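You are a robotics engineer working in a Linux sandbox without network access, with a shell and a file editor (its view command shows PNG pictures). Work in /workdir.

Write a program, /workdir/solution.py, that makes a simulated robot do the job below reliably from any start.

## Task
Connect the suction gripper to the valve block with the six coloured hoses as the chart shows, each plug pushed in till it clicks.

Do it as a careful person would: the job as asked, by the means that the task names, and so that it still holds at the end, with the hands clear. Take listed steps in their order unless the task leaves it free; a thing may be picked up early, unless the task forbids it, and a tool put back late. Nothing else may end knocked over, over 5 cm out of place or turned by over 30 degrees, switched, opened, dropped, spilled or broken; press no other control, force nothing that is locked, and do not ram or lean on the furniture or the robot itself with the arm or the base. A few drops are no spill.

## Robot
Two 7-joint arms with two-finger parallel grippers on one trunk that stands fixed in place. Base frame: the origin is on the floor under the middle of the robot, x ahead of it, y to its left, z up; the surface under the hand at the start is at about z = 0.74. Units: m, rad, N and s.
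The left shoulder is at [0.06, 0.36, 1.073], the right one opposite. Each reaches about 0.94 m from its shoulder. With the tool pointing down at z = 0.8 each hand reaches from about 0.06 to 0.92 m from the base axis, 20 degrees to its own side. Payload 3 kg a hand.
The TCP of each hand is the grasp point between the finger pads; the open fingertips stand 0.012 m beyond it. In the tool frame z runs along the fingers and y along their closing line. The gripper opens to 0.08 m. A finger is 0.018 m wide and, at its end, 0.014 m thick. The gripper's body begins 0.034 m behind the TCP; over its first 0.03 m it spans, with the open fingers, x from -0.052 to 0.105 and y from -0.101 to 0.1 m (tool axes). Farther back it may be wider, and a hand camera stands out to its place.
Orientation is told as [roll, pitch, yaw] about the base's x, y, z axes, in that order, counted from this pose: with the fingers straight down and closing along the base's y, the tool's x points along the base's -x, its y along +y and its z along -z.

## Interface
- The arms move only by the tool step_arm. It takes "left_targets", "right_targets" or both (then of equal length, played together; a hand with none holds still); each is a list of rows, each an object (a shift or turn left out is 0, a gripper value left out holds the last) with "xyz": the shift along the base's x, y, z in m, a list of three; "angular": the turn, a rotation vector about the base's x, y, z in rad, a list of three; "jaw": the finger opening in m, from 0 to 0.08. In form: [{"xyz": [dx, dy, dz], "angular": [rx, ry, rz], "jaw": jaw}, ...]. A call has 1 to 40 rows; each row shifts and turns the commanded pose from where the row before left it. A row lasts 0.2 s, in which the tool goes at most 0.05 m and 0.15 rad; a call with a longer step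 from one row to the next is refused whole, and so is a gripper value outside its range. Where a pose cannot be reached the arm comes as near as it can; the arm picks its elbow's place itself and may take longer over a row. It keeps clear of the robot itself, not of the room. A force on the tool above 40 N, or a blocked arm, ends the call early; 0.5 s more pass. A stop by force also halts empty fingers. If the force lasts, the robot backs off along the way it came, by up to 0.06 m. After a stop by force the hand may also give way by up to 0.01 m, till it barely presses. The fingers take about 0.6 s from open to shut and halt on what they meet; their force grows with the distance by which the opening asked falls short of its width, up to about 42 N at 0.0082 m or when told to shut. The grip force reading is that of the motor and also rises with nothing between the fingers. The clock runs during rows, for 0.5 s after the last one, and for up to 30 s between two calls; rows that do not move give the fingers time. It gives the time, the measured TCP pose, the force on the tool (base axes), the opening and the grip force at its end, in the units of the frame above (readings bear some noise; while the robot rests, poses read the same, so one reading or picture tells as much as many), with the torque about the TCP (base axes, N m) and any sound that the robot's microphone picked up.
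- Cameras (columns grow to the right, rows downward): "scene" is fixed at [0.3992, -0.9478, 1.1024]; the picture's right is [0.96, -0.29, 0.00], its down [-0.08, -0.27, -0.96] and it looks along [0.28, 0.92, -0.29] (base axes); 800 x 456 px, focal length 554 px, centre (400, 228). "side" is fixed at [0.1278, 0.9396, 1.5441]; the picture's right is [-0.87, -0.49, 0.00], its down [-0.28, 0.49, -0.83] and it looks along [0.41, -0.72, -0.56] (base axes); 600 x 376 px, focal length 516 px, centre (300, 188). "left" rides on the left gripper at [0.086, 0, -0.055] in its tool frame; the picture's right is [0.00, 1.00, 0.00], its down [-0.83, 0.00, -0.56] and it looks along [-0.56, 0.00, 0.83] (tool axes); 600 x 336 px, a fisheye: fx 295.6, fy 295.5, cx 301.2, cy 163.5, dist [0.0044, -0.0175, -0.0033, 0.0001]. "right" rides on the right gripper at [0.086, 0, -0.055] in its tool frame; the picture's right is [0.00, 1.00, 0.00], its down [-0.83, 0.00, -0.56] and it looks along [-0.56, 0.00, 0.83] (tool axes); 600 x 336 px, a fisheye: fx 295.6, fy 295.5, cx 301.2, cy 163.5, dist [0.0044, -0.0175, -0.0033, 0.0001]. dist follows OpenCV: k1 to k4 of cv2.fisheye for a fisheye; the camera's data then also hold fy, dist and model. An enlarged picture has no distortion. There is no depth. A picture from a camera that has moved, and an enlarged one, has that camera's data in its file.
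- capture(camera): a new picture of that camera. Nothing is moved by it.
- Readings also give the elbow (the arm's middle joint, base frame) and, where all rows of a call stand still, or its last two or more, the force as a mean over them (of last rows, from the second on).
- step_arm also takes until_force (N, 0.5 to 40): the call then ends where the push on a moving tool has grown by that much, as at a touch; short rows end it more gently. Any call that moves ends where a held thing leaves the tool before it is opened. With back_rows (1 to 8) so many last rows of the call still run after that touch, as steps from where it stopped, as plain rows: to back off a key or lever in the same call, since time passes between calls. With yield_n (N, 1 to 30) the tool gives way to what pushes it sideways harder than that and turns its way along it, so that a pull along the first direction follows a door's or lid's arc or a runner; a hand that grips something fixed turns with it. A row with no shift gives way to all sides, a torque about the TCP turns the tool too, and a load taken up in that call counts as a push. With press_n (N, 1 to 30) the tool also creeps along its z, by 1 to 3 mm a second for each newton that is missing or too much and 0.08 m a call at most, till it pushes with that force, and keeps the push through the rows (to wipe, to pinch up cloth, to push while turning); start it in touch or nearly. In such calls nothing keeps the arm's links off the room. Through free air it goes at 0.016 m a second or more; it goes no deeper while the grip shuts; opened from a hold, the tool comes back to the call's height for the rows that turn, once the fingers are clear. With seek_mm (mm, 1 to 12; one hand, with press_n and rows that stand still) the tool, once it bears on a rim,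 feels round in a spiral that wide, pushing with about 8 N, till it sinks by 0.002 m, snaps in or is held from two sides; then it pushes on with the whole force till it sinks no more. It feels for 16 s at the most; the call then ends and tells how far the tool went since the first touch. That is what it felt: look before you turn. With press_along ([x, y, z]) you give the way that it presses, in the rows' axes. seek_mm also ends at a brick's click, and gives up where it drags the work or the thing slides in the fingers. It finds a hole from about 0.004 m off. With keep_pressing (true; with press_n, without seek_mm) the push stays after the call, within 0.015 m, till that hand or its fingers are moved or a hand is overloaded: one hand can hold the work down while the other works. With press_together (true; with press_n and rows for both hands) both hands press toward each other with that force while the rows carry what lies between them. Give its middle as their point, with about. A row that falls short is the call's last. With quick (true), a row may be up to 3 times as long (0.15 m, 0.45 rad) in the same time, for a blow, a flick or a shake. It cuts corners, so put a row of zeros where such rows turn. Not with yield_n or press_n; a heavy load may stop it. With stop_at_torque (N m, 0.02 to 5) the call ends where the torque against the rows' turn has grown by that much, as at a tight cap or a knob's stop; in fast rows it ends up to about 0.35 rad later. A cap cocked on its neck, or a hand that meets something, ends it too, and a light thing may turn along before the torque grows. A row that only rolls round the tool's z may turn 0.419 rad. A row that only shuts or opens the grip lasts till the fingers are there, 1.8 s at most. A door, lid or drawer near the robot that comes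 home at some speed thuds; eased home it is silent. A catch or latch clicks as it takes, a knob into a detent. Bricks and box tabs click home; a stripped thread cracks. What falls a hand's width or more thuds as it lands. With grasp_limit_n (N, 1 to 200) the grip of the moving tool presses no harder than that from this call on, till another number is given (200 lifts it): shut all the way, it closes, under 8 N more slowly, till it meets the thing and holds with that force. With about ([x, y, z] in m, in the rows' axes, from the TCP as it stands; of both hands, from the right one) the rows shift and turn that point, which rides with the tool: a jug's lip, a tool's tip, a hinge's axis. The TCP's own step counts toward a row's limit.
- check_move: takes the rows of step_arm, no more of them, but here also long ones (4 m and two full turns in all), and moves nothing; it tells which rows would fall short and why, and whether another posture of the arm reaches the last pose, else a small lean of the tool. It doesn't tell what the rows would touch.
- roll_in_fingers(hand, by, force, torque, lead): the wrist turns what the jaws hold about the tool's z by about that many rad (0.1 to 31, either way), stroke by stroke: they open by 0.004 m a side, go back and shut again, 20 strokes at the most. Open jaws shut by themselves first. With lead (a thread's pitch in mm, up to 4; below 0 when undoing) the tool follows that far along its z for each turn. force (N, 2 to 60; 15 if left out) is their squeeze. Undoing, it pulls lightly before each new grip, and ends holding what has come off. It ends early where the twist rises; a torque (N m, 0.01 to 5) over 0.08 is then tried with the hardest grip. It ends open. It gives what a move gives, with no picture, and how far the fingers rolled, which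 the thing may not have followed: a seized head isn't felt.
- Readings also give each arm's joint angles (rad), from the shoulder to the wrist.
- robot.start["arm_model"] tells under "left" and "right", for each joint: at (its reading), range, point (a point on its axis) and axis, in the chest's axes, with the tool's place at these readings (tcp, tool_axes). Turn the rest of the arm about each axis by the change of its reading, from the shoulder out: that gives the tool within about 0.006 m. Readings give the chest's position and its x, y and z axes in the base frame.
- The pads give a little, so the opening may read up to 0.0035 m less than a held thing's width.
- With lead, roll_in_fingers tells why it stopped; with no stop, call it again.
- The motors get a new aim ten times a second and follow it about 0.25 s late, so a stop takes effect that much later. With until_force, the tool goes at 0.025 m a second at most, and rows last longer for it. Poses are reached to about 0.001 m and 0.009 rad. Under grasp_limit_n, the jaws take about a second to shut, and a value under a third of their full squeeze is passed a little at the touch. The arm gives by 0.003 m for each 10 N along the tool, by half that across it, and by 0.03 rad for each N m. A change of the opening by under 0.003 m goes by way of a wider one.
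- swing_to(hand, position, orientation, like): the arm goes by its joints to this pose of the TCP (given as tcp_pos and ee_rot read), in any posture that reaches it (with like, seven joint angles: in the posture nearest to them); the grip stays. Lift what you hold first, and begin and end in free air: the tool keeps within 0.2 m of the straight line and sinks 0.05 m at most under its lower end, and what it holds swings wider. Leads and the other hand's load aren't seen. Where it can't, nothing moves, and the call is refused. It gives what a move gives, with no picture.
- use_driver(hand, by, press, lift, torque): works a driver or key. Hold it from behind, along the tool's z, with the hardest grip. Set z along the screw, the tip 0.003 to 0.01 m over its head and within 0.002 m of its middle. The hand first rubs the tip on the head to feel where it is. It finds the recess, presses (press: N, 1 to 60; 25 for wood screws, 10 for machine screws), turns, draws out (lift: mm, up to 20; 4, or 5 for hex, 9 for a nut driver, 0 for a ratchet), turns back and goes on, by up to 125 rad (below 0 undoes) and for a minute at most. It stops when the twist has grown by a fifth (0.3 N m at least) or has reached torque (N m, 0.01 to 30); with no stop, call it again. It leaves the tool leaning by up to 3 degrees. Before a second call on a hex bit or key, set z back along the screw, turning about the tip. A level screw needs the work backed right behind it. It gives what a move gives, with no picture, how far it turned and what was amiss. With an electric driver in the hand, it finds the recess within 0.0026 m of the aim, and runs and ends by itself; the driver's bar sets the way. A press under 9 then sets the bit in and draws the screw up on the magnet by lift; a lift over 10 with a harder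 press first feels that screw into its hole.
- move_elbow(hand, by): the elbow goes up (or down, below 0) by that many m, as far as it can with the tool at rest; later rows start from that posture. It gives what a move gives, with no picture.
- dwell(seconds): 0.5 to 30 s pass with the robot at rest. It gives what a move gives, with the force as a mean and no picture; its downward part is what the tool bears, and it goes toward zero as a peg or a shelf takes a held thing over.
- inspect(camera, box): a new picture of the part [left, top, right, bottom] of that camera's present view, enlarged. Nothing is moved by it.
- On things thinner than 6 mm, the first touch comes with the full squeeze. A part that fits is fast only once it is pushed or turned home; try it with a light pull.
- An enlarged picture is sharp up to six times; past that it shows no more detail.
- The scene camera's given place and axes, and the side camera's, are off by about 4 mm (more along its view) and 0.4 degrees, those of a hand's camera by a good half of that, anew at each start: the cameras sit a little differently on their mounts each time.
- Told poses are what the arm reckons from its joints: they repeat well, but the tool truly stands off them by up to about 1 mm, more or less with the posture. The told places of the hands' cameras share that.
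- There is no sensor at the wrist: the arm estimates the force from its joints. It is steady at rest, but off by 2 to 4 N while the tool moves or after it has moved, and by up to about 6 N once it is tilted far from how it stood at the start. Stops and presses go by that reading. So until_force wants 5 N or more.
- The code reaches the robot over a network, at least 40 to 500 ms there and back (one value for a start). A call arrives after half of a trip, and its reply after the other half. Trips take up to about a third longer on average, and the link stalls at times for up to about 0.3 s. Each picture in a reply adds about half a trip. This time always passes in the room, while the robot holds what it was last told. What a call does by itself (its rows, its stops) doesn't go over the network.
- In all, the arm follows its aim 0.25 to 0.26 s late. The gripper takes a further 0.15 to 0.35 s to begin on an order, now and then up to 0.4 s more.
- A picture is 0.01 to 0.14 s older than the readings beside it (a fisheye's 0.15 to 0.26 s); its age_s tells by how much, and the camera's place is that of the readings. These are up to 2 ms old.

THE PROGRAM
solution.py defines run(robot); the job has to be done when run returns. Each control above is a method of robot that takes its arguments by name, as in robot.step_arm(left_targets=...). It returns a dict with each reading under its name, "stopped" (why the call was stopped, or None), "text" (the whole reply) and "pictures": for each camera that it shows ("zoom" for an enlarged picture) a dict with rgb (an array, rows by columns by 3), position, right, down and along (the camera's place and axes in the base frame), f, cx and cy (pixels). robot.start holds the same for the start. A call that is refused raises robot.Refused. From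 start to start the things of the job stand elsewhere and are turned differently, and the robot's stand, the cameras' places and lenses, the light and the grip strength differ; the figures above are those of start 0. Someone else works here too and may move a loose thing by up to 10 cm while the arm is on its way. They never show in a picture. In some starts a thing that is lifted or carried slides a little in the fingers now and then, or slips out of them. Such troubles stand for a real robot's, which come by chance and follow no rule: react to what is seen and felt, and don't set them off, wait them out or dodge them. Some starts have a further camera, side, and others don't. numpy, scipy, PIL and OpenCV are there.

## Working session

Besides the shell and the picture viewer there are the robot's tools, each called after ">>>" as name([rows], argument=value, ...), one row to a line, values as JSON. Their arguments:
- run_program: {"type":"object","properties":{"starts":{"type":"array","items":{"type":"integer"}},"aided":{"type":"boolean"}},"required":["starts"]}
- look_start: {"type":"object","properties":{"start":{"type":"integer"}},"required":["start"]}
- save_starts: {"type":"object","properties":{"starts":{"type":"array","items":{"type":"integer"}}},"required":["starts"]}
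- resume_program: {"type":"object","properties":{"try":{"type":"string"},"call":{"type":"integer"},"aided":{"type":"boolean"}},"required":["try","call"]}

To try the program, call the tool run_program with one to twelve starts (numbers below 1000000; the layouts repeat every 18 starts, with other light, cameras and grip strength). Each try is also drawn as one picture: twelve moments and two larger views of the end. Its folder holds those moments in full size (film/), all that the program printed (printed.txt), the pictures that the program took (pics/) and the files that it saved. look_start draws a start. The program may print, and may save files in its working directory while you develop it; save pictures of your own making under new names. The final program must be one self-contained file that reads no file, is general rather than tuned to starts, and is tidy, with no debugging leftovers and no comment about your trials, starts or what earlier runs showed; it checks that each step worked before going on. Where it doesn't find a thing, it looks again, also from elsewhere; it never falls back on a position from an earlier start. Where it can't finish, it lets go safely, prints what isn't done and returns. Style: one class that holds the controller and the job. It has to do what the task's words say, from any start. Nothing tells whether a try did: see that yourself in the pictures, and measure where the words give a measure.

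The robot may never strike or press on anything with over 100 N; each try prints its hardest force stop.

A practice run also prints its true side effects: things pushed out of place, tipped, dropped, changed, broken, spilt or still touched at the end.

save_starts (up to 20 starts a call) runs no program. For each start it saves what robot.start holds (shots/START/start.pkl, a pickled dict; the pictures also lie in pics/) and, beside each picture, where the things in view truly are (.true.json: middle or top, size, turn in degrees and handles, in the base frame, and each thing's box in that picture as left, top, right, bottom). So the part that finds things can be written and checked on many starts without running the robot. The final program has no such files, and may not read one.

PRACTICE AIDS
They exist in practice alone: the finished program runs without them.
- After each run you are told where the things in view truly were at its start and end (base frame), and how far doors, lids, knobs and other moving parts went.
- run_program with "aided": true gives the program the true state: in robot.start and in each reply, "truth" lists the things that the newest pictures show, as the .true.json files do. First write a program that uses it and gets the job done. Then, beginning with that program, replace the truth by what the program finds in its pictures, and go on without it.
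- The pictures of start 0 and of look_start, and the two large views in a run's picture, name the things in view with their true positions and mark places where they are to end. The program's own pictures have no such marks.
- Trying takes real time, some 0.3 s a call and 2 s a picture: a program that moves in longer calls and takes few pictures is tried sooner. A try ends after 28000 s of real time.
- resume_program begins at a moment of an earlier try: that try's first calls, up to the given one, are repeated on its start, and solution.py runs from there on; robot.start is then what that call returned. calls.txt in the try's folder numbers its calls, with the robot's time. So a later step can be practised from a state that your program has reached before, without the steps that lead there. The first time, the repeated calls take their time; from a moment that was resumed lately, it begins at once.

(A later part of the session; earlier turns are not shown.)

```bash
cd /workdir && cp -r src src_017 && ls && wc -l src/*.py && cat build.sh
```

```text
__pycache__
build.sh
dev.py
edit.py
fitchart.py
fitports.py
hl
montage.py
offline.py
pics
pushes.py
runs
sheet.py
shots
solution.py
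src
src_008
src_010
src_012
src_014
src_017
start0
t1.py
tcase.py
tplan.py
tvis.py
tvis2.py
v
xlib.py
  206 src/a_geom.py
  449 src/b_vision.py
  257 src/c_plan.py
  524 src/d_job.py
   95 src/z_dev.py
 1531 total
#!/bin/bash
cd /workdir; cat src/a_geom.py src/b_vision.py src/c_plan.py src/d_job.py > solution.py
[ "$1" = dev ] && cat src/z_dev.py >> solution.py
python -m pyflakes solution.py 2>/dev/null || python -m py_compile solution.py
```

```bash
cd /workdir && cat src/a_geom.py
```

```text
"""Connects the suction gripper to the valve block with six hoses, as the chart shows.

The hand cameras find the ports, read the chart and map the hoses. Each hose is taken by its
plugs, one in each hand, and each plug is pushed in till it clicks. A plug that the hand cannot
get at is first drawn or carried by its hose to a free place on the table.

A pose is [x, y, z, yaw, tilt, lean]. At yaw 0 the hand camera looks along the base's x; tilt
tips the hand back toward its camera, and lean tips it toward one of its fingers.
"""
import contextlib
import functools
import itertools
from types import SimpleNamespace as Record

import cv2
import numpy as np
from scipy import ndimage
from scipy.optimize import linear_sum_assignment, minimize
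from scipy.spatial import cKDTree
from scipy.spatial.transform import Rotation

HANDS = ("left", "right")
SIDE = {"left": 1.0, "right": -1.0}
OTHER = {"left": "right", "right": "left"}
HUES = {"red": 1.0, "orange": 22.0, "yellow": 53.0, "green": 133.0, "blue": 220.0}
COLOURS = (*HUES, "black")
LETTERS = "ABCDEF"

# Sizes of the work, in m.
TABLE = 0.74
PLUG_RADIUS = 0.007
PLUG_HALF = 0.0235
HOSE_RADIUS = 0.0025
HOSE_LENGTH = 0.58
PORT_HEIGHT = 0.035
PORT_PITCH = 0.038
RING_RADIUS = 0.0075
SEATED = 0.011  # from a port's ring to the middle of a plug that has clicked home
CHART_SIZE = (0.42, 0.297)
CHART_LEAN = np.radians(30)
BAR_LENGTH, BAR_PITCH, BAR_WIDTH, LOWEST_BAR, LETTER_COLUMN = 0.233, 0.0304, 0.021, 0.065, 0.142

# Sizes of the robot, in m.
FINGERTIP, FINGER_HALF_WIDTH, FINGER_THICKNESS = 0.012, 0.009, 0.014
WRIST_BACK, WRIST_ASIDE, WRIST_REACH, WRIST_SPACING = 0.207, 0.088, 0.713, 0.27
PAD_SPACING = 0.092  # between the middles of the open pads
PAD_MIDDLE = np.array([0.0, 0.0392, 0.0966])  # where a true hand camera sees them, in its axes
CAMERA_AXES = np.array([[0.0, 1.0, 0.0], [-0.83, 0.0, -0.56], [-0.56, 0.0, 0.83]])  # in the tool frame
TOOL_DOWN = np.diag([-1.0, 1.0, -1.0])

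GRIP_BACK = 0.009  # a plug is gripped this far behind its middle, to be pushed in
NOSE = 0.014  # or this far before it, to be pulled out of a corner
DEEP, SHALLOW = 0.0008, 0.0045  # the fingertips' height in a plug's grip; a shallow one passes over hoses
READY_TILTS = (0.26, 0.38, 0.15)  # with these, the hand clears the block as it pushes a plug in
DRAWN_SPAN = 0.595  # on the table, from a plug that is drawn by its hose to the hand that draws it
# A hand's distance from the far plug, and its height, as it lays down a hose that hangs from it.
UNREELING = np.array([(0.055, 0.65), (0.07, 0.57), (0.2, 0.46), (0.36, 0.31), (0.5, 0.18), (0.59, 0.095)])
HOVER = 0.06  # the last look before a grip is taken from this far above it
STANDOFF = 0.021  # a plug is pushed in from this far before its seat
DRAWING_HEIGHT = TABLE + 0.095
TRAVEL_HEIGHT = TABLE + 0.15
SURVEY_HEIGHT = TABLE + 0.295
UP = np.array([0.0, 0.0, 1.0])


# ---------------------------------------------------------------------------- geometry

def unit(angle):
    """The direction in the table's plane that has this angle to the base's x."""
    return np.stack([np.cos(angle), np.sin(angle)], -1)


def ahead(angle):
    """The same as unit, with a z."""
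    return np.array([np.cos(angle), np.sin(angle), 0.0])


def distance(one, other):
    """The distance between two places or poses, as seen from above."""
    return np.linalg.norm(one[:2] - other[:2])


def bearing(vector):
    return np.arctan2(vector[..., 1], vector[..., 0])


def wrap(angle, middle=0.0):
    """The same angle, within half a turn of middle."""
    return (angle - middle + np.pi) % (2 * np.pi) - np.pi + middle


def make_pose(place, yaw=0.0, tilt=0.0, lean=0.0):
    return np.array([*place, yaw, tilt, lean], float)


def shifted(pose, by):
    return pose + np.array([*by, 0.0, 0.0, 0.0])


def at_height(pose, z):
    return shifted(pose, UP * (z - pose[2]))


def tool_axes(pose):
    return Rotation.from_euler("ZYX", pose[3:] * [1, -1, 1]).as_matrix() @ TOOL_DOWN


def lattice(*spans, step=0.012):
    """Points that fill a box, given as a (low, high) span for each axis."""
    ticks = [np.linspace(low, high, int(np.ceil(abs(high - low) / step)) + 1) for low, high in spans]
    return np.stack(np.meshgrid(*ticks, indexing="ij"), -1).reshape(-1, len(spans))


@functools.lru_cache
def hand_parts(jaw):
    """The two fingers, the body, the camera, the box opposite it and the wrist, as points in the tool frame."""
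    finger = np.vstack([lattice((-0.009, 0.009), (0.0, FINGER_THICKNESS), (-0.008, FINGERTIP)),
                        lattice((-0.011, 0.011), (0.0, 0.026), (-0.034, -0.034))]) + [0, jaw / 2, 0]
    body = np.vstack([lattice((-0.022, 0.022), (-0.102, 0.102), (-0.034, -0.034)),
                      lattice((-0.031, 0.031), (-0.103, 0.103), (-0.1, -0.06), step=0.03)])
    camera = lattice((0.072, 0.105), (-0.02, 0.02), (-0.085, -0.048), step=0.02)
    box = lattice((-0.052, -0.033), (-0.019, 0.019), (-0.084, -0.047), step=0.02)
    wrist = lattice((-0.05, 0.05), (-0.05, 0.05), (-0.26, -0.12), step=0.1)
    return [finger, finger * [1, -1, 1], body, camera, box, wrist]


def carried(pose, points):
    """Where points of the tool frame lie with the tool at this pose."""
    return pose[:3] + points @ tool_axes(pose).T


def hand_points(pose, jaw=0.03):
    return carried(pose, np.vstack(hand_parts(round(jaw, 3))))


def hands_apart(poses):
    """Whether the left hand lies wholly to the left of the right one, with room for the forearms."""
    if len(poses) < 2:
        return True
    left, right = (hand_points(poses[hand])[:, 1] for hand in HANDS)
    wrists = [carried(poses[hand], -WRIST_BACK * UP)[1] for hand in HANDS]
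    return left.min() > right.max() + 0.04 and wrists[0] - wrists[1] > WRIST_SPACING


def make_box(origin, axes, *spans):
    """A solid that covers the given spans along the rows of axes, counted from origin."""
    low, high = np.array(spans, float).T
    return Record(middle=origin + (low + high) / 2 @ axes, axes=axes, half=(high - low) / 2)


def box_corners(box):
    return box.middle + np.array(list(itertools.product((-1, 1), repeat=3))) * box.half @ box.axes


def gap_to(points, boxes):
    """The least distance from the points to any of the boxes; below 0 inside one."""
    return min((np.abs((points - box.middle) @ box.axes.T) - box.half).max(-1).min() for box in boxes)


def level_axes(yaw):
    """Rows: ahead, to the left, up."""
    return np.array([ahead(yaw), ahead(yaw + np.pi / 2), UP])


def port_places(row):
    """The six ports of a row that has its middle at [x, y, yaw], from left to right."""
    return [row[0], row[1], TABLE + PORT_HEIGHT] + np.outer(PORT_PITCH * (2.5 - np.arange(6)), ahead(row[2] + np.pi / 2))


def block_solids(row, suction):
    """The body of a block, with the suction gripper's cups or with the valve block's valves and feet."""
    body, cups = ((0.0, 0.075), (-0.127, 0.127), (0.0, 0.071)), ((0.031, 0.07), (-0.113, 0.113), (0.0, 0.103))
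    valves, feet = ((0.024, 0.07), (-0.111, 0.111), (0.0, 0.093)), ((0.02, 0.06), (-0.147, 0.147), (0.0, 0.012))
    return [make_box(np.array([row[0], row[1], TABLE]), level_axes(row[2]), *spans)
            for spans in ((body, cups) if suction else (body, valves, feet))]


def plug_solid(port, yaw):
    """A plug that is in a port, with the space below it."""
    return make_box(port, level_axes(yaw), (-0.034, 0.0), (-0.006, 0.006), (-PORT_HEIGHT, 0.001))


def chart_points(chart, across, up):
    """Points on the face of a chart that stands at [x, y, yaw]; across runs to its right."""
    x, y, yaw = np.moveaxis(np.asarray(chart), -1, 0)[..., None]
    back = up * np.sin(CHART_LEAN)
    return np.stack(np.broadcast_arrays(x + across * np.sin(yaw) + back * np.cos(yaw),
                                        y - across * np.cos(yaw) + back * np.sin(yaw),
                                        TABLE + up * np.cos(CHART_LEAN)), -1)


def chart_solid(chart):
    foot, right, top = chart_points(chart, np.array([0.0, 1.0, 0.0]), np.array([0.0, 0.0, 1.0]))
    axes = np.array([right - foot, top - foot, np.cross(top - foot, right - foot)])
    return make_box(foot, axes, (-CHART_SIZE[0] / 2, CHART_SIZE[0] / 2), (0.0, CHART_SIZE[1]), (0.0, 0.02))


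def polish(score, guess, scale):
    """The values near guess with the highest score; scale is the size of the first steps."""
    size = len(guess)
    found = minimize(lambda step: -score(guess + step * scale), np.zeros(size), method="Nelder-Mead",
                     options={"initial_simplex": np.vstack([np.zeros(size), np.eye(size)]),
                              "xatol": 0.03, "fatol": 1e-4, "maxfev": 70 * size})
    return guess + found.x * scale, -found.fun
```

```bash
cd /workdir && head -c 28000 src/b_vision.py
```

```text
# ---------------------------------------------------------------------------- pictures

def camera_axes(picture):
    return np.array([picture["right"], picture["down"], picture["along"]])


def lens_scale(picture, angle):
    """The distance from a fisheye picture's centre, in focal lengths, of a ray at this angle."""
    return angle * np.polyval([*picture["dist"][::-1], 1.0], np.minimum(angle, 1.3) ** 2)


def project(picture, points):
    """The pixels (column, row) at which a picture shows these points."""
    local = (points - picture["position"]) @ camera_axes(picture).T
    if picture.get("model") == "fisheye":
        radius = np.hypot(local[..., 0], local[..., 1]) + 1e-9
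        scale = lens_scale(picture, np.arctan2(radius, local[..., 2])) / radius
    else:
        scale = 1 / np.maximum(local[..., 2], 1e-3)
    focal = [picture["f"], picture.get("fy", picture["f"])]
    return (local[..., :2] * scale[..., None] * focal + [picture["cx"], picture["cy"]]).astype(np.float32)


def pixel_ray(picture, pixel):
    """The ray through a pixel of a fisheye picture, in the camera's axes."""
    offset = (np.asarray(pixel) - [picture["cx"], picture["cy"]]) / [picture["f"], picture["fy"]]
    angles = np.linspace(0, 1.2, 400)
    angle = np.interp(np.linalg.norm(offset), lens_scale(picture, angles), angles)
    return np.array([*(np.sin(angle) * offset / np.linalg.norm(offset)), np.cos(angle)])


def sample(image, pixels):
    return ndimage.map_coordinates(image, [pixels[..., 1], pixels[..., 0]], order=1)


def blur(image, sigma):
    return cv2.GaussianBlur(image.astype(np.float32), (0, 0), sigma)


def disc(radius):
    return cv2.getStructuringElement(cv2.MORPH_ELLIPSE, (2 * int(round(radius)) + 1,) * 2)


def ramp(value, zero, one):
    return np.clip((value - zero) / (one - zero), 0, 1).astype(np.float32)


def balanced(picture):
    """The picture with the colour of its bright ground, table or paper, taken as white."""
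    rgb = picture["rgb"].astype(np.float32)
    pixels = rgb[::3, ::3].reshape(-1, 3)
    level = pixels.min(1)
    low, high = np.percentile(level, [65, 95])
    return rgb / np.maximum(np.median(pixels[(level >= low) & (level <= high)], 0), 1.0)


def colour_layers(image, light=1.0):
    """How much each pixel of a balanced image looks like each hose colour, and like brass."""
    hue, saturation, value = cv2.split(cv2.cvtColor(np.maximum(image, 0), cv2.COLOR_RGB2HSV))
    chroma = saturation * value / light
    vivid = ramp(chroma, 0.12, 0.24) * ramp(saturation, 0.22, 0.42)

    def near(middle, width):
        return ramp(np.abs((hue - middle + 180) % 360 - 180), width + 2.5, width - 2.5)

    widths = {"red": 10.5, "orange": 9.5, "yellow": 7.5, "green": 35.0, "blue": 30.0}
    layers = {colour: vivid * near(HUES[colour], widths[colour]) for colour in HUES}
    layers["black"] = ramp(value / light, 0.62, 0.45) * ramp(chroma, 0.2, 0.12)
    layers["brass"] = ramp(chroma, 0.08, 0.2) * ramp(saturation, 0.18, 0.35) * near(42.0, 11.0)
    return layers


def camera_error(pictures):
    """How far a hand camera truly sits from its told place, in its own axes.

    The open finger pads are the only things that stay dark in all of its pictures."""
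    brightest = blur(np.max([balanced(picture).mean(2) for picture in pictures], 0), 1.0)
    picture, rays, areas = pictures[0], [], []
    for sign in (-1, 1):
        pad = PAD_MIDDLE + [sign * PAD_SPACING / 2, 0, 0]
        column, row = project(picture, picture["position"] + pad @ camera_axes(picture)).astype(int)
        left, top = column - 45, row - 50
        window = brightest[top:row + 50, left:column + 45]
        dark = (window < np.percentile(window, 10) + 0.2).astype(np.uint8)
        count, _, stats, middles = cv2.connectedComponentsWithStats(
            cv2.morphologyEx(dark, cv2.MORPH_OPEN, disc(2)))
        if count < 2:
            return np.zeros(3)
        largest = 1 + np.argmax(stats[1:, cv2.CC_STAT_AREA])
        areas.append(stats[largest, cv2.CC_STAT_AREA])
        rays.append(pixel_ray(picture, middles[largest] + [left, top]))
    error = PAD_MIDDLE - (rays[0] + rays[1]) / 2 * PAD_SPACING / (rays[1][0] - rays[0][0])
    return error if max(areas) < 1.2 * min(areas) and np.abs(error).max() < 0.01 else np.zeros(3)


# ---------------------------------------------------------------------------- ports and chart

def ring_points(places, yaw, radius):
    turn = np.linspace(0, 2 * np.pi, 14, endpoint=False)[:, None]
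    return places[..., None, :] + radius * (np.cos(turn) * ahead(yaw + np.pi / 2) + np.sin(turn) * UP)


def ring_scores(picture, brass, places, yaw):
    """How well the picture shows a port's brass ring at each of these places."""
    inner, ring, outer = (sample(brass, project(picture, ring_points(places, yaw, radius))).mean(-1)
                          for radius in (0.002, RING_RADIUS, 0.0135))
    return ring - 0.5 * inner - outer


def brass_of(picture):
    return blur(colour_layers(balanced(picture))["brass"], 0.7)


def spot_ports(picture, x_span, y_span):
    """The likeliest row of ports in an area."""
    step = 0.002
    xs, ys = np.arange(*x_span, step), np.arange(y_span[0] - 0.11, y_span[1] + 0.11, step)
    grid = np.stack(np.broadcast_arrays(xs[:, None], ys, TABLE + PORT_HEIGHT), -1)
    rings = np.maximum(ring_scores(picture, brass_of(picture), grid, 0.0), 0) ** 0.7
    yaws = np.arange(-0.3, 0.31, 0.03)
    totals = np.array([sum(np.roll(rings, -offset, (0, 1))
                           for offset in np.round(port_places([0, 0, yaw])[:, :2] / step).astype(int)) for yaw in yaws])
    k, i, j = np.unravel_index(totals.argmax(), totals.shape)
    return np.array([xs[i], ys[j], yaws[k]])


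def fit_ports(picture, row):
    """The row of ports that best fits a close picture, and the score of its faintest ring."""
    brass = brass_of(picture)

    def scores(row):
        return ring_scores(picture, brass, port_places(row), row[2])

    guesses = row + lattice((-0.01, 0.01), (-0.008, 0.008), (0.0, 0.0), step=0.002)
    row = max(guesses, key=lambda row: scores(row).mean())
    row, _ = polish(lambda row: scores(row).mean(), row, np.array([0.001, 0.001, 0.01]))
    return row, scores(row).min()


def port_colours(picture, row, out):
    """How much of each colour a picture shows so far out from each port of a row."""
    layers = colour_layers(balanced(picture))
    spots = lattice((-out - 0.002, -out + 0.002), (-0.002, 0.002), (0.006, 0.006), step=0.002) @ level_axes(row[2])
    pixels = project(picture, port_places(row)[:, None] + spots)
    return {colour: sample(layers[colour], pixels).mean(1) for colour in COLOURS}


def block_shade(picture, row):
    """The brightness of a block's face between its ports."""
    ports = port_places(row)
    return float(np.median(sample(balanced(picture).mean(2), project(picture, (ports[1:] + ports[:-1]) / 2))))


BAR_HEIGHTS = LOWEST_BAR + BAR_PITCH * np.arange(5, -1, -1)


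def find_chart(picture, x_span, y_span):
    """The chart's place [x, y, yaw], the colours of its bars from the top down, and how sure they are."""
    layers = colour_layers(balanced(picture))
    layers = [blur(layers[colour], 1.0) for colour in COLOURS]
    painted = np.max(layers, 0)
    along = np.array([-0.108, -0.085, -0.06, 0.06, 0.085, 0.108])
    rim = BAR_WIDTH / 2 - 0.003
    bars = [a.ravel() for a in np.broadcast_arrays(along, BAR_HEIGHTS[:, None] + rim * np.array([1, -1] * 3))]
    gaps = [a.ravel() for a in np.broadcast_arrays(along[::5], np.r_[BAR_HEIGHTS + BAR_PITCH / 2, 0.045][:, None])]
    ends = [a.ravel() for a in np.broadcast_arrays((BAR_LENGTH / 2 + 0.007) * np.array([-1, 1]), BAR_HEIGHTS[:, None])]

    def matches(chart):
        pixels = project(picture, chart_points(chart, *bars))
        return np.stack([sample(layer, pixels).reshape(*pixels.shape[:-2], 6, 6).mean(-1) for layer in layers], -1)

    def score(chart):
        match = matches(chart)
        blank = sum(sample(painted, project(picture, chart_points(chart, *part))).mean(-1) for part in (gaps, ends))
        return match.max(-1).mean(-1) + match.max(-2).mean(-1) - 0.6 * blank

    guesses = lattice(x_span, np.array(y_span) / 3, (-0.05, 0.05), step=0.007) * [1, 3, 14]
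    starts = guesses[np.argsort(-score(guesses))[:4]]
    chart, _ = max((polish(score, start, np.array([0.004, 0.01, 0.04])) for start in starts), key=lambda fit: fit[1])
    match = matches(chart)
    rows, columns = linear_sum_assignment(-match)
    return chart, [COLOURS[k] for k in columns], np.sort(match[rows, columns])[1]


def letter_shapes():
    """The capitals A to F, 36 px high."""
    def arc(x, y, rx, ry, first, last):
        return [(x + rx * np.cos(a), y + ry * np.sin(a)) for a in np.radians(np.linspace(first, last, 12))]

    strokes = {
        "A": [[(-13, 15), (0, -15), (13, 15)], [(-9, 6), (9, 6)]],
        "B": [[(-11, 15), (-11, -15), *arc(2, -8, 8, 7, -90, 90), (-11, -1), *arc(3, 7, 9, 8, -90, 90), (-11, 15)]],
        "C": [arc(1, 0, 13, 15, 35, 325)],
        "D": [[(-11, 15), (-11, -15), *arc(-1, 0, 13, 15, -90, 90), (-11, 15)]],
        "E": [[(11, -15), (-10, -15), (-10, 15), (11, 15)], [(-10, 0), (9, 0)]],
        "F": [[(11, -15), (-9, -15), (-9, 15)], [(-9, 1), (10, 1)]]}
    shapes = []
    for letter in LETTERS:
        ink = np.zeros((46, 46), np.uint8)
        cv2.polylines(ink, [np.int32(np.round(line)) + 23 for line in strokes[letter]], False, 1, 5)
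        shapes.append(blur(ink, 2.0))
    return shapes


def read_letters(picture, chart):
    """The number of the letter beside each bar, and by how much this reading beats the next best."""
    grey = balanced(picture).mean(2)
    across, up = np.meshgrid(np.arange(-56, 57) * 0.00061, np.arange(38, -35, -1) * 0.00061)
    match = np.zeros((6, 6))
    for k, height in enumerate(BAR_HEIGHTS):
        points = chart_points(chart, LETTER_COLUMN + across.ravel(), height + up.ravel())
        cell = blur(-sample(grey, project(picture, points)).reshape(across.shape), 1.0)
        match[k] = [cv2.matchTemplate(cell, shape, cv2.TM_CCOEFF_NORMED).max() for shape in letter_shapes()]
    orders = np.array(list(itertools.permutations(range(6))))
    totals = match[np.arange(6), orders].sum(1)
    best, second = np.argsort(-totals)[:2]
    legible = np.sort(match[np.arange(6), orders[best]])[1] > 0.55
    return list(orders[best]), (totals[best] - totals[second]) * legible


# ---------------------------------------------------------------------------- hoses

def hidden_pixels(picture, outlines):
    """The pixels that lie outside the lens or behind one of the convex things outlined by points."""
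    hidden = np.ones(picture["rgb"].shape[:2], np.uint8)
    cv2.circle(hidden, (int(picture["cx"]), int(picture["cy"])), int(picture["f"]), 0, -1)
    for points in outlines:
        points = (points[:, None] + np.linspace(0, 1, 5)[:, None, None, None] * (points - points[:, None])
                  ).reshape(-1, 3) if len(points) <= 8 else points
        offsets = points - picture["position"]
        points = points[offsets @ picture["along"] > 0.3 * np.linalg.norm(offsets, axis=1)]
        if len(points) > 2:
            cv2.fillConvexPoly(hidden, cv2.convexHull(np.int32(project(picture, points))), 1)
    hidden[[0, -1]] = hidden[:, [0, -1]] = 1
    return cv2.dilate(hidden, disc(2))


def table_outline(bright, step):
    """The part of a map that is table: the hull of its largest bright patch, without the thin legs."""
    patches = cv2.morphologyEx(cv2.morphologyEx(bright.astype(np.uint8), cv2.MORPH_CLOSE, disc(0.005 / step)),
                               cv2.MORPH_OPEN, np.ones((int(0.04 / step) | 1,) * 2, np.uint8))
    table = np.zeros_like(patches)
    outlines, _ = cv2.findContours(patches, cv2.RETR_EXTERNAL, cv2.CHAIN_APPROX_SIMPLE)
    if outlines:
        cv2.fillConvexPoly(table, cv2.convexHull(max(outlines, key=cv2.contourArea)), 1)
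    return table > 0


def bulky_things(view):
    """The ground covered by the plugs in a map, each with the raised bit of hose behind it."""
    side = np.array([(0.0235, 0.003), (0.011, 0.007), (-0.018, 0.007), (-0.024, 0.003), (-0.035, 0.002)])
    outline, bulky = np.vstack([side, side[::-1] * [1, -1]]), np.zeros_like(view.things)
    for plug in itertools.chain(*view.plugs.values()):
        if plug.clarity > 1.12:
            corners = (local_points(plug.middle, plug.heading, outline) - view.origin) / view.step
            cv2.fillPoly(bulky, [np.int32(16 * corners[:, ::-1])], 1.0, shift=4)
    return bulky


def long_strands(layer, step):
    """A colour's layer without its specks and the glints on the plugs' brass."""
    _, labels, stats, _ = cv2.connectedComponentsWithStats((layer > 0.4).astype(np.uint8))
    lengths = np.hypot(stats[:, cv2.CC_STAT_WIDTH], stats[:, cv2.CC_STAT_HEIGHT]) * step
    return layer * (lengths > 0.032)[labels]


def top_view(pictures, x_span, y_span, step, outlines, height=TABLE + PLUG_RADIUS, wider=None):
    """A map of a level plane, each part taken from the nearest camera that sees it.

    inland is the distance from the table's edge; a close map takes it from a wider one."""
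    xs, ys = np.arange(*x_span, step), np.arange(*y_span, step)
    grid = np.stack(np.broadcast_arrays(xs[:, None], ys, height), -1)
    image, nearest = np.ones(grid.shape, np.float32), np.full(grid.shape[:2], np.inf)
    for picture in pictures:
        pixels = project(picture, grid)
        hidden = cv2.remap(hidden_pixels(picture, outlines + picture["hands"]), pixels, None, cv2.INTER_NEAREST,
                           borderValue=1)
        distance = np.where(hidden, np.inf, np.linalg.norm(grid - picture["position"], axis=-1))
        closer = distance < nearest
        image[closer] = cv2.remap(balanced(picture), pixels, None, cv2.INTER_CUBIC)[closer]
        nearest = np.minimum(nearest, distance)
    seen = np.isfinite(nearest)
    square = np.ones((int(0.033 / step) | 1,) * 2, np.uint8)
    ground = cv2.morphologyEx(blur(image.min(2), 0.002 / step) * seen, cv2.MORPH_CLOSE, square)
    layers = colour_layers(image, np.maximum(blur(ground, 0.004 / step), 0.5))
    if wider:
        inland = look_up(wider, wider.inland, grid[..., :2])
    else:
        inland = ndimage.distance_transform_edt(table_outline(seen & (image.max(2) > 0.55), step)) * step
    bright = ramp(image.max(2), 0.5, 0.7)
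    for name, layer in layers.items():
        layer *= np.where(inland > 0, 1.0, 0.0 if name == "black" else bright)
    view = Record(origin=np.array([xs[0], ys[0]]), step=step, image=image, seen=seen, layers=layers, inland=inland,
                  things=np.max(list(layers.values()), 0),
                  strands={colour: long_strands(layers[colour], step) for colour in COLOURS})
    view.plugs = {colour: find_plugs(view, colour) for colour in COLOURS}
    view.bulky = bulky_things(view)
    return view


def look_up(view, layer, places):
    """The values of one of a map's layers at these places."""
    return sample(layer, ((places - view.origin) / view.step)[..., ::-1])


def local_points(middles, headings, offsets):
    """Points at offsets (ahead, to the left) from each middle."""
    headings = np.asarray(headings)[..., None]
    return (np.asarray(middles)[..., None, :] + offsets[:, :1] * unit(headings)
            + offsets[:, 1:] * unit(headings + np.pi / 2))


def both_sides(offsets):
    return np.vstack([offsets, offsets * [1, -1]])


# The looks of a plug: (offsets from its middle, weight of its colour there, weight of brass there).
PLUG_PATTERN = (
    (both_sides(lattice((-0.017, 0.002), (0.003, 0.0055), step=0.004)), 1.0, 0.0),
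    (both_sides(lattice((-0.022, 0.006), (0.0095, 0.012), step=0.005)), -0.5, 0.0),
    (both_sides(lattice((-0.032, -0.027), (0.006, 0.006), step=0.003)), -0.15, 0.0),
    (both_sides(lattice((0.009, 0.012), (0.001, 0.005), step=0.004)), -0.2, 0.2),
    (lattice((0.015, 0.023), (-0.001, 0.001), step=0.003), -0.2, 0.25),
    (lattice((0.033, 0.045), (-0.004, 0.004), step=0.004), -0.3, -0.1),
    (lattice((-0.042, -0.022), (0.0, 0.0), step=0.004), 0.25, 0.0))


def find_plugs(view, colour):
    """The plugs of one colour in a map, the clearest first."""
    own, brass = (blur(view.layers[name], 0.001 / view.step) for name in (colour, "brass"))
    offsets = np.vstack([part for part, _, _ in PLUG_PATTERN])
    weights = np.vstack([np.tile([a, b], (len(part), 1)) / len(part) for part, a, b in PLUG_PATTERN])

    def score(plug):
        places = local_points(plug[..., :2], plug[..., 2], offsets)
        return look_up(view, own, places) @ weights[:, 0] + look_up(view, brass, places) @ weights[:, 1]

    bulk = blur(own, 0.004 / view.step)
    peaks = np.argwhere((bulk > 0.5) & (bulk == cv2.dilate(bulk, np.ones((int(0.016 / view.step) | 1,) * 2))))
    trials = np.array([(*(shift * unit(heading)), heading) for heading in np.radians(np.arange(-180, 180, 10))
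                       for shift in (0.0, 0.004, 0.008, 0.012, 0.016)])
    plugs = []
    for peak in sorted(peaks, key=lambda peak: -bulk[tuple(peak)])[:14]:
        guesses = trials + [*(view.origin + peak * view.step), 0]
        scores = score(guesses)
        if scores.max() > 0.55:
            plug, clarity = polish(score, guesses[scores.argmax()], np.array([0.002, 0.002, 0.08]))
            plugs.append(Record(middle=plug[:2], heading=wrap(plug[2]), clarity=clarity))
    kept = []
    for plug in sorted(plugs, key=lambda plug: -plug.clarity):
        if plug.clarity > 0.8 and all(np.linalg.norm(plug.middle - k.middle) > 0.035 for k in kept):
            kept.append(plug)
    return kept


TRACE_STEP = 0.006


def smooth(course):
    padded = np.pad(course, ((4, 4), (0, 0)), "reflect", reflect_type="odd")
    return ndimage.gaussian_filter1d(padded, 1.2, axis=0)[4:-4]


def trace_hose(view, colour, start, heading, length):
    """Follows a hose from one of its ends, also under other hoses; gives points TRACE_STEP apart."""
    own = blur(view.layers[colour], 0.0018 / view.step)
    unknown = np.maximum(blur(view.things, 0.002 / view.step), ~view.seen)
    gain = 1.5 * own + 0.55 * np.minimum(1.5 * unknown, 1) * (1 - own)
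    turns = np.radians([-22, -13, -6, 0, 6, 13, 22])
    paths, headings, totals = np.array([[start]]), np.array([heading]), np.zeros(1)
    for _ in range(int(length / TRACE_STEP)):
        parents = np.repeat(np.arange(len(paths)), len(turns))
        headings = (headings[:, None] + turns).ravel()
        places = paths[parents, -1] + TRACE_STEP * unit(headings)
        gains = look_up(view, gain, places)
        if paths.shape[1] > 8:
            gains[np.abs(paths[parents, :-6] - places[:, None]).max(2).min(1) < 0.008] = -0.3
        totals = totals[parents] + gains - 2.5 * np.tile(turns, len(paths)) ** 2
        order = np.argsort(-totals)
        cells = np.round(np.column_stack([places / 0.003, headings / 0.2]))[order] @ [1, 1e3, 1e6]
        keep = order[np.sort(np.unique(cells, return_index=True)[1])[:120]]
        paths = np.concatenate([paths[parents[keep]], places[keep, None]], 1)
        headings, totals = headings[keep], totals[keep]
    return smooth(paths[0])


def support(view, colour, course):
    """The share of a course that shows the hose, of as much as is in sight."""
    own = look_up(view, cv2.dilate(view.layers[colour], disc(0.002 / view.step)), course)
    return own.sum() / (look_up(view, view.seen.astype(np.float32), course).sum() + 3)


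def hose_end(view, colour, plug, length=HOSE_LENGTH):
    """A plug with the course of its hose."""
    course = trace_hose(view, colour, plug.middle - PLUG_HALF * unit(plug.heading), plug.heading + np.pi, length)
    return Record(colour=colour, plug=plug, course=course, slack=PLUG_HALF, place=plug.middle,
                  trust=plug.clarity + support(view, colour, course[:35]))


def far_end(colour, course):
    """The end that a hose with this course has, when its plug cannot be made out."""
    return Record(colour=colour, plug=None, course=course[::-1], slack=PLUG_HALF, place=course[-1], trust=0.0)


def find_ends(view, colour, taken=()):
    """The ends of one hose that a map shows, the clearest first, but for those at the taken places."""
    ends = [hose_end(view, colour, plug) for plug in view.plugs[colour][:4]
            if all(distance(plug.middle, place) > 0.06 for place in taken)]
    ends = sorted((end for end in ends if end.trust > 1.6), key=lambda end: -end.trust)
    first = [end for end in ends if end.plug.clarity > 1.1][:1]
    return first + [end for end in ends if first and end is not first[0]
                    and (end.plug.clarity > 1.2 or distance(end.place, first[0].course[-1]) < 0.07)][:1]


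def stretch_near(view, colour, place, heading, slack):
    """The stretch of hose near a place where it heads for a plug that is slack away, or None."""
    offsets = lattice((-0.012, 0.012), (0.0, 0.0), step=0.004)
    shifts = lattice((0.024, 0.024), (-0.035, 0.035), step=0.001)
    starts = local_points(place, heading, shifts)
    turns = np.linspace(-0.6, 0.6, 9)[:, None]
    own = look_up(view, blur(view.layers[colour], 0.0012 / view.step), local_points(starts, heading + turns, offsets))
    scores = own.mean(-1) - 3 * np.abs(shifts[:, 1])
    turn, start = np.unravel_index(scores.argmax(), scores.shape)
    if scores.max() < 0.35:
        return None
    course = trace_hose(view, colour, starts[start], heading + turns[turn, 0] + np.pi, 0.06)
    return Record(colour=colour, plug=None, course=course, slack=slack - 0.024, place=place, trust=0.0)


def lying_on(view, end):
    """The colours of the hoses that lie on top of this one."""
    course = ndimage.zoom(end.course, (4, 1), order=1)
    hidden = course[look_up(view, view.layers[end.colour], course) < 0.3]
    return {colour for colour in COLOURS if colour != end.colour
            and (look_up(view, view.layers[colour], hidden) > 0.7).any()}


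def side_room(view, things, middles, headings, radius):
    """The free room to the left and to the right of a hose or plug, where the fingers would go."""
    across = np.arange(0.001 + 2.5 * view.step, 0.031, 0.001)
    rooms = []
    for side in (1, -1):
        offsets = np.stack(np.meshgrid(np.linspace(-0.011, 0.011, 12), side * (radius + across)), -1)
        found = look_up(view, things, local_points(middles, headings, offsets.reshape(-1, 2)))
        blocked = found.reshape(len(middles), len(across), -1).max(-1) > 0.55
        rooms.append(np.where(blocked, across, across[-1]).min(1))
    return np.transpose(rooms)
```

```bash
cd /workdir && cat src/c_plan.py
```

```text
# ---------------------------------------------------------------------------- grips

def within_reach(site, hand, pose, margin):
    axis = tool_axes(pose)[:, 2]
    arm = pose[:3] - WRIST_BACK * axis - site.shoulders[hand]
    along = arm @ axis
    aside = np.linalg.norm(arm - along * axis) - WRIST_ASIDE
    turn = np.degrees(SIDE[hand] * (pose[3] - bearing(arm)))
    return np.hypot(along, aside) < WRIST_REACH - margin and -195 < turn < 131


def possible(site, hand, pose, jaw=0.03, margin=0.004):
    """Whether a hand reaches a pose and keeps clear of the blocks, their plugs and the chart there."""
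    return (within_reach(site, hand, pose, min(margin, 0.008))
            and gap_to(hand_points(pose, jaw), [*site.solids, *site.seated.values()]) > margin)


def drawn_in(site, hand, pose, most=0.3):
    """The pose, brought as much nearer to the robot as is needed for it to be possible."""
    nearer = [shifted(pose, [-back, 0, 0]) for back in np.arange(0, most, 0.01)]
    return next((pose for pose in nearer if possible(site, hand, pose, margin=0.01)), nearer[-1])


def port_of(site, hand, colour):
    return port_places(site.rows[hand])[site.ports[hand][colour]]


def behind_blocks(site, place):
    return place[0] > site.face + 0.05


def overhangs(view, end):
    """Whether this end of a hose has left the table, or nearly."""
    course = end.course[:int(0.25 / TRACE_STEP)]
    shown = course[look_up(view, view.layers[end.colour], course) > 0.5]
    places = np.vstack([shown, end.place]) if end.plug else shown
    return bool((look_up(view, view.inland, places) < 0.006).any())


def grip_pose(spot, yaw, tilt, lean=0.0):
    """The pose that points at a spot on a plug or hose, with the fingertips spot.lift over the table."""
    pose = make_pose([*spot.place, TABLE + spot.radius], yaw, tilt, lean)
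    axis, lowest = tool_axes(pose)[:, 2], hand_points(pose, spot.jaw)[:, 2].min()
    return shifted(pose, axis * (TABLE + spot.lift - lowest) / axis[2])


def seat_pose(site, hand, colour, pose):
    """Where a hand stands when the plug that it took from the table at this pose has clicked home."""
    yaw = site.rows[hand][2]
    seat = make_pose(port_of(site, hand, colour) - (SEATED + GRIP_BACK) * ahead(yaw), yaw, pose[4])
    axis = tool_axes(seat)[:, 2]
    return shifted(seat, axis * (pose[2] - TABLE - PLUG_RADIUS) / axis[2])


def ready_pose(site, hand, colour, spot):
    """A pose that takes a plug at this spot so that it can be pushed in as it is held, or None."""
    for skew, tilt in itertools.product(spot.skews, (0.1,) if spot.lift == SHALLOW else READY_TILTS):
        pose = grip_pose(spot, wrap(spot.heading, SIDE[hand] * np.pi / 2) + skew, tilt)
        if (possible(site, hand, pose, spot.jaw, spot.margin) and not behind_blocks(site, spot.place)
                and possible(site, hand, seat_pose(site, hand, colour, pose), margin=0)):
            return pose
    return None


def port_grip(site, hand, colour):
    """A grip for a plug that is in its port; its pose is the one that would hold it so on the table."""
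    grip = Record(colour=colour, place=port_of(site, hand, colour)[:2], heading=site.rows[hand][2], jaw=0.024,
                  radius=PLUG_RADIUS, lift=DEEP, slack=GRIP_BACK, cost=0.0, ready=True)
    poses = [grip_pose(grip, grip.heading, tilt) for tilt in READY_TILTS]
    grip.pose = max(poses, key=lambda pose: possible(site, hand, seat_pose(site, hand, colour, pose), margin=0))
    return grip


def carrying_poses(site, hand, spot):
    """The poses that take a hose or plug at this spot, with the camera on either side."""
    tilts = (0.0, 0.2, -0.2, -0.5, -0.8) if spot.radius == PLUG_RADIUS else (0.0, 0.2, -0.2)
    leans = (0.0, 0.12, -0.12, 0.22, -0.22) if spot.lift == DEEP and behind_blocks(site, spot.place) else (0.0,)
    for yaw in wrap(spot.heading, SIDE[hand] * np.pi / 2) - SIDE[hand] * np.array([0.0, np.pi]):
        poses = (grip_pose(spot, yaw + skew, tilt, lean) for skew, lean, tilt in itertools.product(spot.skews, leans, tilts))
        yield from itertools.islice((pose for pose in poses if possible(site, hand, pose, spot.jaw, spot.margin)), 1)


def hose_places(end, most):
    """Places on a hose up to most from its plug, with the heading and the length to the plug's middle."""
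    slacks = end.slack + TRACE_STEP * np.arange(len(end.course))
    usable = (slacks > PLUG_HALF + 0.014) & (slacks < most)
    return end.course[usable], bearing(-np.gradient(end.course, axis=0))[usable], slacks[usable]


def finger_spots(site, view, colour, places, headings, slacks, radius, lift):
    """Those of the places where fingers can come down round a thing of this radius, each with its cost.

    A close map is taken at its word; a far one leaves more margin to the blocks, and less to other hoses.
    A place where a grip has failed costs more, and wants more margin."""
    if not len(places):
        return

    def values(layer, *spans):
        return look_up(view, layer, local_points(places, headings, lattice(*spans, step=0.003)))

    close = view.step < 0.001
    loops = np.max([0 * view.things, *(view.strands[name] for name, _ in site.seated if name != colour)], 0)
    things = view.bulky if lift == SHALLOW else np.maximum(view.things, cv2.dilate(loops, disc(0.003 / view.step)))
    own = np.maximum(view.layers[colour], view.layers["brass"] * (slacks[0] < PLUG_HALF))
    shown = values(cv2.dilate(own, disc(0.0015 / view.step)), (-0.007, 0.007), (0, 0)).min(1) > 0.45
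    crossed = values(loops, (-0.008, 0.024), (-0.011, 0.011)).max(1) > 0.55
    spares = side_room(view, things, places, headings, radius) + 1.5 * view.step - FINGER_THICKNESS
    roomy = spares.min(1) > (-0.005 if lift == SHALLOW else 0.001 if close else -0.001)
    for k in np.flatnonzero(shown & roomy & (look_up(view, view.inland, places) > 0.008)):
        gaps = np.clip(spares[k] / 2, 0.0018, 0.006)
        cost = 0.5 * ramp(spares[k], 0.007, 0.002).max() + 2.0 * ramp(spares[k], 0.002, -0.005).max()
        misses = sum(name == colour and distance(place, places[k]) < 0.015 for name, place in site.misses)
        yield Record(index=k, place=places[k] + (gaps[0] - gaps[1]) / 2 * unit(headings[k] + np.pi / 2),
                     heading=headings[k], jaw=2 * radius + gaps.sum(), radius=radius, lift=lift, slack=slacks[k],
                     margin=(0.001 if close else 0.005) + 0.004 * misses, skews=(0.0, 0.12, -0.12) if close else (0.0,),
                     cost=cost + 0.3 * (lift == SHALLOW) + 1.5 * crossed[k] + 1.5 * misses)


def find_grips(site, hand, view, end, most_slack=0.4):
    """The ways in which a hand can take one end of a hose, the best first.

    slack is the length of hose from the fingers to the plug's middle, and heading the way to it.
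    With a ready grip the plug can be pushed in; any other only serves to lay the plug elsewhere."""
    spots = list(finger_spots(site, view, end.colour, *hose_places(end, most_slack), HOSE_RADIUS, 0.0))
    for lift, slack in itertools.product((DEEP, SHALLOW), (GRIP_BACK, -NOSE)) if end.plug else ():
        place = end.plug.middle - slack * unit(end.plug.heading)
        spots += finger_spots(site, view, end.colour, place[None], [end.plug.heading], [slack], PLUG_RADIUS, lift)
    grips = []
    for spot in spots:
        ready = ready_pose(site, hand, end.colour, spot) if spot.slack == GRIP_BACK else None
        for pose in [ready] if ready is not None else carrying_poses(site, hand, spot):
            grip = Record(**vars(spot), colour=end.colour, pose=pose, ready=ready is not None)
            grip.cost += 0.0 if grip.ready else 1.6 + 9 * abs(spot.slack) + 0.5 * np.abs(pose[4:]).sum()
            grips.append(grip)
    return sorted(grips, key=lambda grip: grip.cost)


def choose_grips(site, view, ends, busy):
    """The best grip on these ends beside a busy hand's pose, by hand; both plugs, if both are easy."""
    offers = [(hand, grip) for hand, end in ends.items() for grip in find_grips(site, hand, view, end, 0.25 if busy else 0.4)]
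    grips, poses = {}, dict(busy)
    for hand, grip in sorted(offers, key=lambda offer: offer[1].cost):
        if hand not in poses and grip.cost < (1.2 if grips else 7.0) and hands_apart({**poses, hand: grip.pose}):
            grips[hand], poses[hand] = grip, grip.pose
    return grips


# ---------------------------------------------------------------------------- moving a plug by its hose

def plan_drawing(site, hand, view, end, pose):
    """Where a hand that stands at pose draws the hose, so that the other can take this end; and the cost.

    Where no good place is seen, the end is drawn to the middle of the table; but not one that overhangs,
    which would slide along the edge and sweep other hoses off."""
    if end and overhangs(view, end):
        return None, np.inf
    farthest = np.array([np.clip(pose[0], site.face - 0.17, site.face - 0.07), site.middle + SIDE[hand] * 0.61])
    goals = [(farthest, SIDE[hand] * np.pi / 2, 3.0)] if SIDE[hand] * (farthest[1] - pose[1]) > 0.02 else []
    if end:
        places, headings, slacks = hose_places(end, 0.5)
        pulls = bearing(farthest - places)
        headings = pulls + np.pi + wrap(headings - pulls - np.pi) / 2
        costs = np.full(len(places), 3.0)
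        for lift in DEEP, SHALLOW:
            for spot in finger_spots(site, view, end.colour, places, headings, slacks, PLUG_RADIUS, lift):
                if spot.cost < costs[spot.index] and ready_pose(site, OTHER[hand], end.colour, spot) is not None:
                    costs[spot.index] = spot.cost
        costs = np.maximum(costs, ndimage.gaussian_filter1d(costs, 2.5, mode="nearest")) + 0.5 * slacks
        span = max(DRAWN_SPAN, (distance(pose, end.place) - GRIP_BACK) * (pose[2] > TABLE + 0.05))
        goals += [(place + span * unit(pull), pull, cost) for place, pull, cost in zip(places, pulls, costs) if cost < 2.5]
    for place, pull, cost in sorted(goals, key=lambda goal: goal[2]):
        goal = make_pose([*place, DRAWING_HEIGHT], wrap(pull, SIDE[hand] * np.pi / 2), pose[4])
        if abs(place[1] - site.middle) < 0.635 and possible(site, hand, goal):
            return goal, 0.8 + cost
    return None, np.inf


def free_spots(site, hand, view, grip, wanted, turns):
    """Places and headings at which a hand can take a plug anew, the roomiest and handiest first.

    wanted is the best distance from the middle of the table, and turns are outward from the base's x."""
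    others = np.max([layer for name, layer in view.layers.items() if name not in (grip.colour, "brass")], 0)
    taken = cv2.morphologyEx((others > 0.55).astype(np.uint8), cv2.MORPH_OPEN, np.ones((2, 2), np.uint8)) > 0
    room = ndimage.distance_transform_edt(~taken & view.seen) * view.step
    places = lattice((site.face - 0.22, site.face + 0.02), (site.middle - 0.62, site.middle + 0.62), step=0.02)
    outward = SIDE[hand] * (places[:, 1] - site.middle)
    need = 0.035 + 0.12 * grip.slack
    spots = []
    for turn in np.radians(turns):
        heading = SIDE[hand] * turn
        along = local_points(places, heading, lattice((-0.04, 0.02), (0, 0), step=0.02))
        inland = look_up(view, view.inland, along).min(1)
        scores = (3 * np.minimum(look_up(view, room, along).min(1) / need, 1) - 0.3 * abs(turn - np.pi / 2)
                  - 1.5 * np.abs(outward - wanted) - 3 * np.abs(places[:, 0] - site.face + 0.13) - ramp(inland, 0.12, 0.05))
        inside = (inland > need + 0.015) & (outward > -0.08)
        spots += [(score, place, heading) for score, place in zip(scores[inside], places[inside])]
    return [Record(place=place, heading=heading, jaw=0.03, radius=PLUG_RADIUS, lift=DEEP, skews=(0.0,), margin=0.6 * need)
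            for _, place, heading in sorted(spots, key=lambda spot: -spot[0])]


def turned_yaw(hand, grip, heading):
    """The yaw at which a hand holds its end of the hose so that the plug points along heading."""
    return grip.pose[3] + heading - wrap(grip.heading, SIDE[hand] * np.pi / 2)


def laying_path(hand, grip, spot):
    """Waypoints that let a plug down at a spot and lay its hose straight behind it, up to the fingers."""
    back = -ahead(spot.heading) * grip.slack
    foot = np.array([*spot.place, grip.pose[2]])
    arc = [foot + back * np.cos(angle) + UP * (grip.slack * np.sin(angle) + 0.02) for angle in (0.9, 0.6, 0.3, 0.0)]
    top = [*arc[0][:2], np.clip(TABLE + grip.slack + 0.05, DRAWING_HEIGHT, TABLE + 0.32)]
    return [make_pose(point, turned_yaw(hand, grip, spot.heading), grip.pose[4]) for point in [top, *arc]]


def following_path(site, hand, grip, path, span):
    """Waypoints for a hand that holds the same hose, span along it from the hand that goes by path."""
    yaw = turned_yaw(hand, grip, SIDE[hand] * np.pi / 2)
    x = np.clip(path[-1][0], site.face - 0.18, site.face - 0.12)
    places = [[x, pose[1] + SIDE[hand] * 0.92 * span, max(pose[2], TABLE + 0.08)] for pose in path]
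    return [drawn_in(site, hand, make_pose(place, yaw, grip.pose[4]), 0.08) for place in places]


def plan_laying(site, hand, view, held, pose):
    """The paths by which a hand that stands at pose lays its plug where it can take it anew, or None."""
    grip, other = held[hand], OTHER[hand]
    wanted = np.clip(SIDE[hand] * (pose[1] - site.middle) + grip.slack, 0.38, 0.52)
    for spot in free_spots(site, hand, view, grip, wanted, (90, 65, 115, 35, 0)):
        paths = {hand: laying_path(hand, grip, spot)}
        if ready_pose(site, hand, grip.colour, spot) is None:
            continue
        if held[other]:
            span = HOSE_LENGTH + 2 * PLUG_HALF - grip.slack - held[other].slack
            paths[other] = following_path(site, other, held[other], paths[hand], span)
        if (all(possible(site, name, pose) for name, path in paths.items() for pose in path)
                and all(hands_apart(dict(zip(paths, leg))) for leg in zip(*paths.values()))):
            return paths
    return None


def plan_relaying(site, hand, view, grip, pose):
    """Waypoints from pose that draw a hose out sideways, lift all of it and lay it for the other hand; or None."""
    side, yaw = SIDE[hand], turned_yaw(hand, grip, SIDE[hand] * np.pi / 2)

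    def station(x, y, height):
        ease = max(height - 0.1, 0)  # a high hand reaches farther when it is turned and leant toward the robot
        return make_pose([x, y, TABLE + height], yaw - 0.6 * side * ease, grip.pose[4], -np.sin(yaw) * ease)

    for spot in free_spots(site, OTHER[hand], view, grip, 0.0, (90,)):
        laying = [station(spot.place[0], spot.place[1] + side * span, height) for span, height in UNREELING]
        if (0.1 < site.face - spot.place[0] < 0.19 and all(possible(site, hand, point, margin=0.01) for point in laying)
                and ready_pose(site, OTHER[hand], grip.colour, spot) is not None):
            lifting = [station(x, site.middle + side * out, height) for x, out, height
                       in ((pose[0], 0.6, 0.16), (pose[0], 0.6, 0.5), (spot.place[0], 0.5, UNREELING[0, 1]))]
            return [drawn_in(site, hand, point) for point in lifting] + laying
    return None
```

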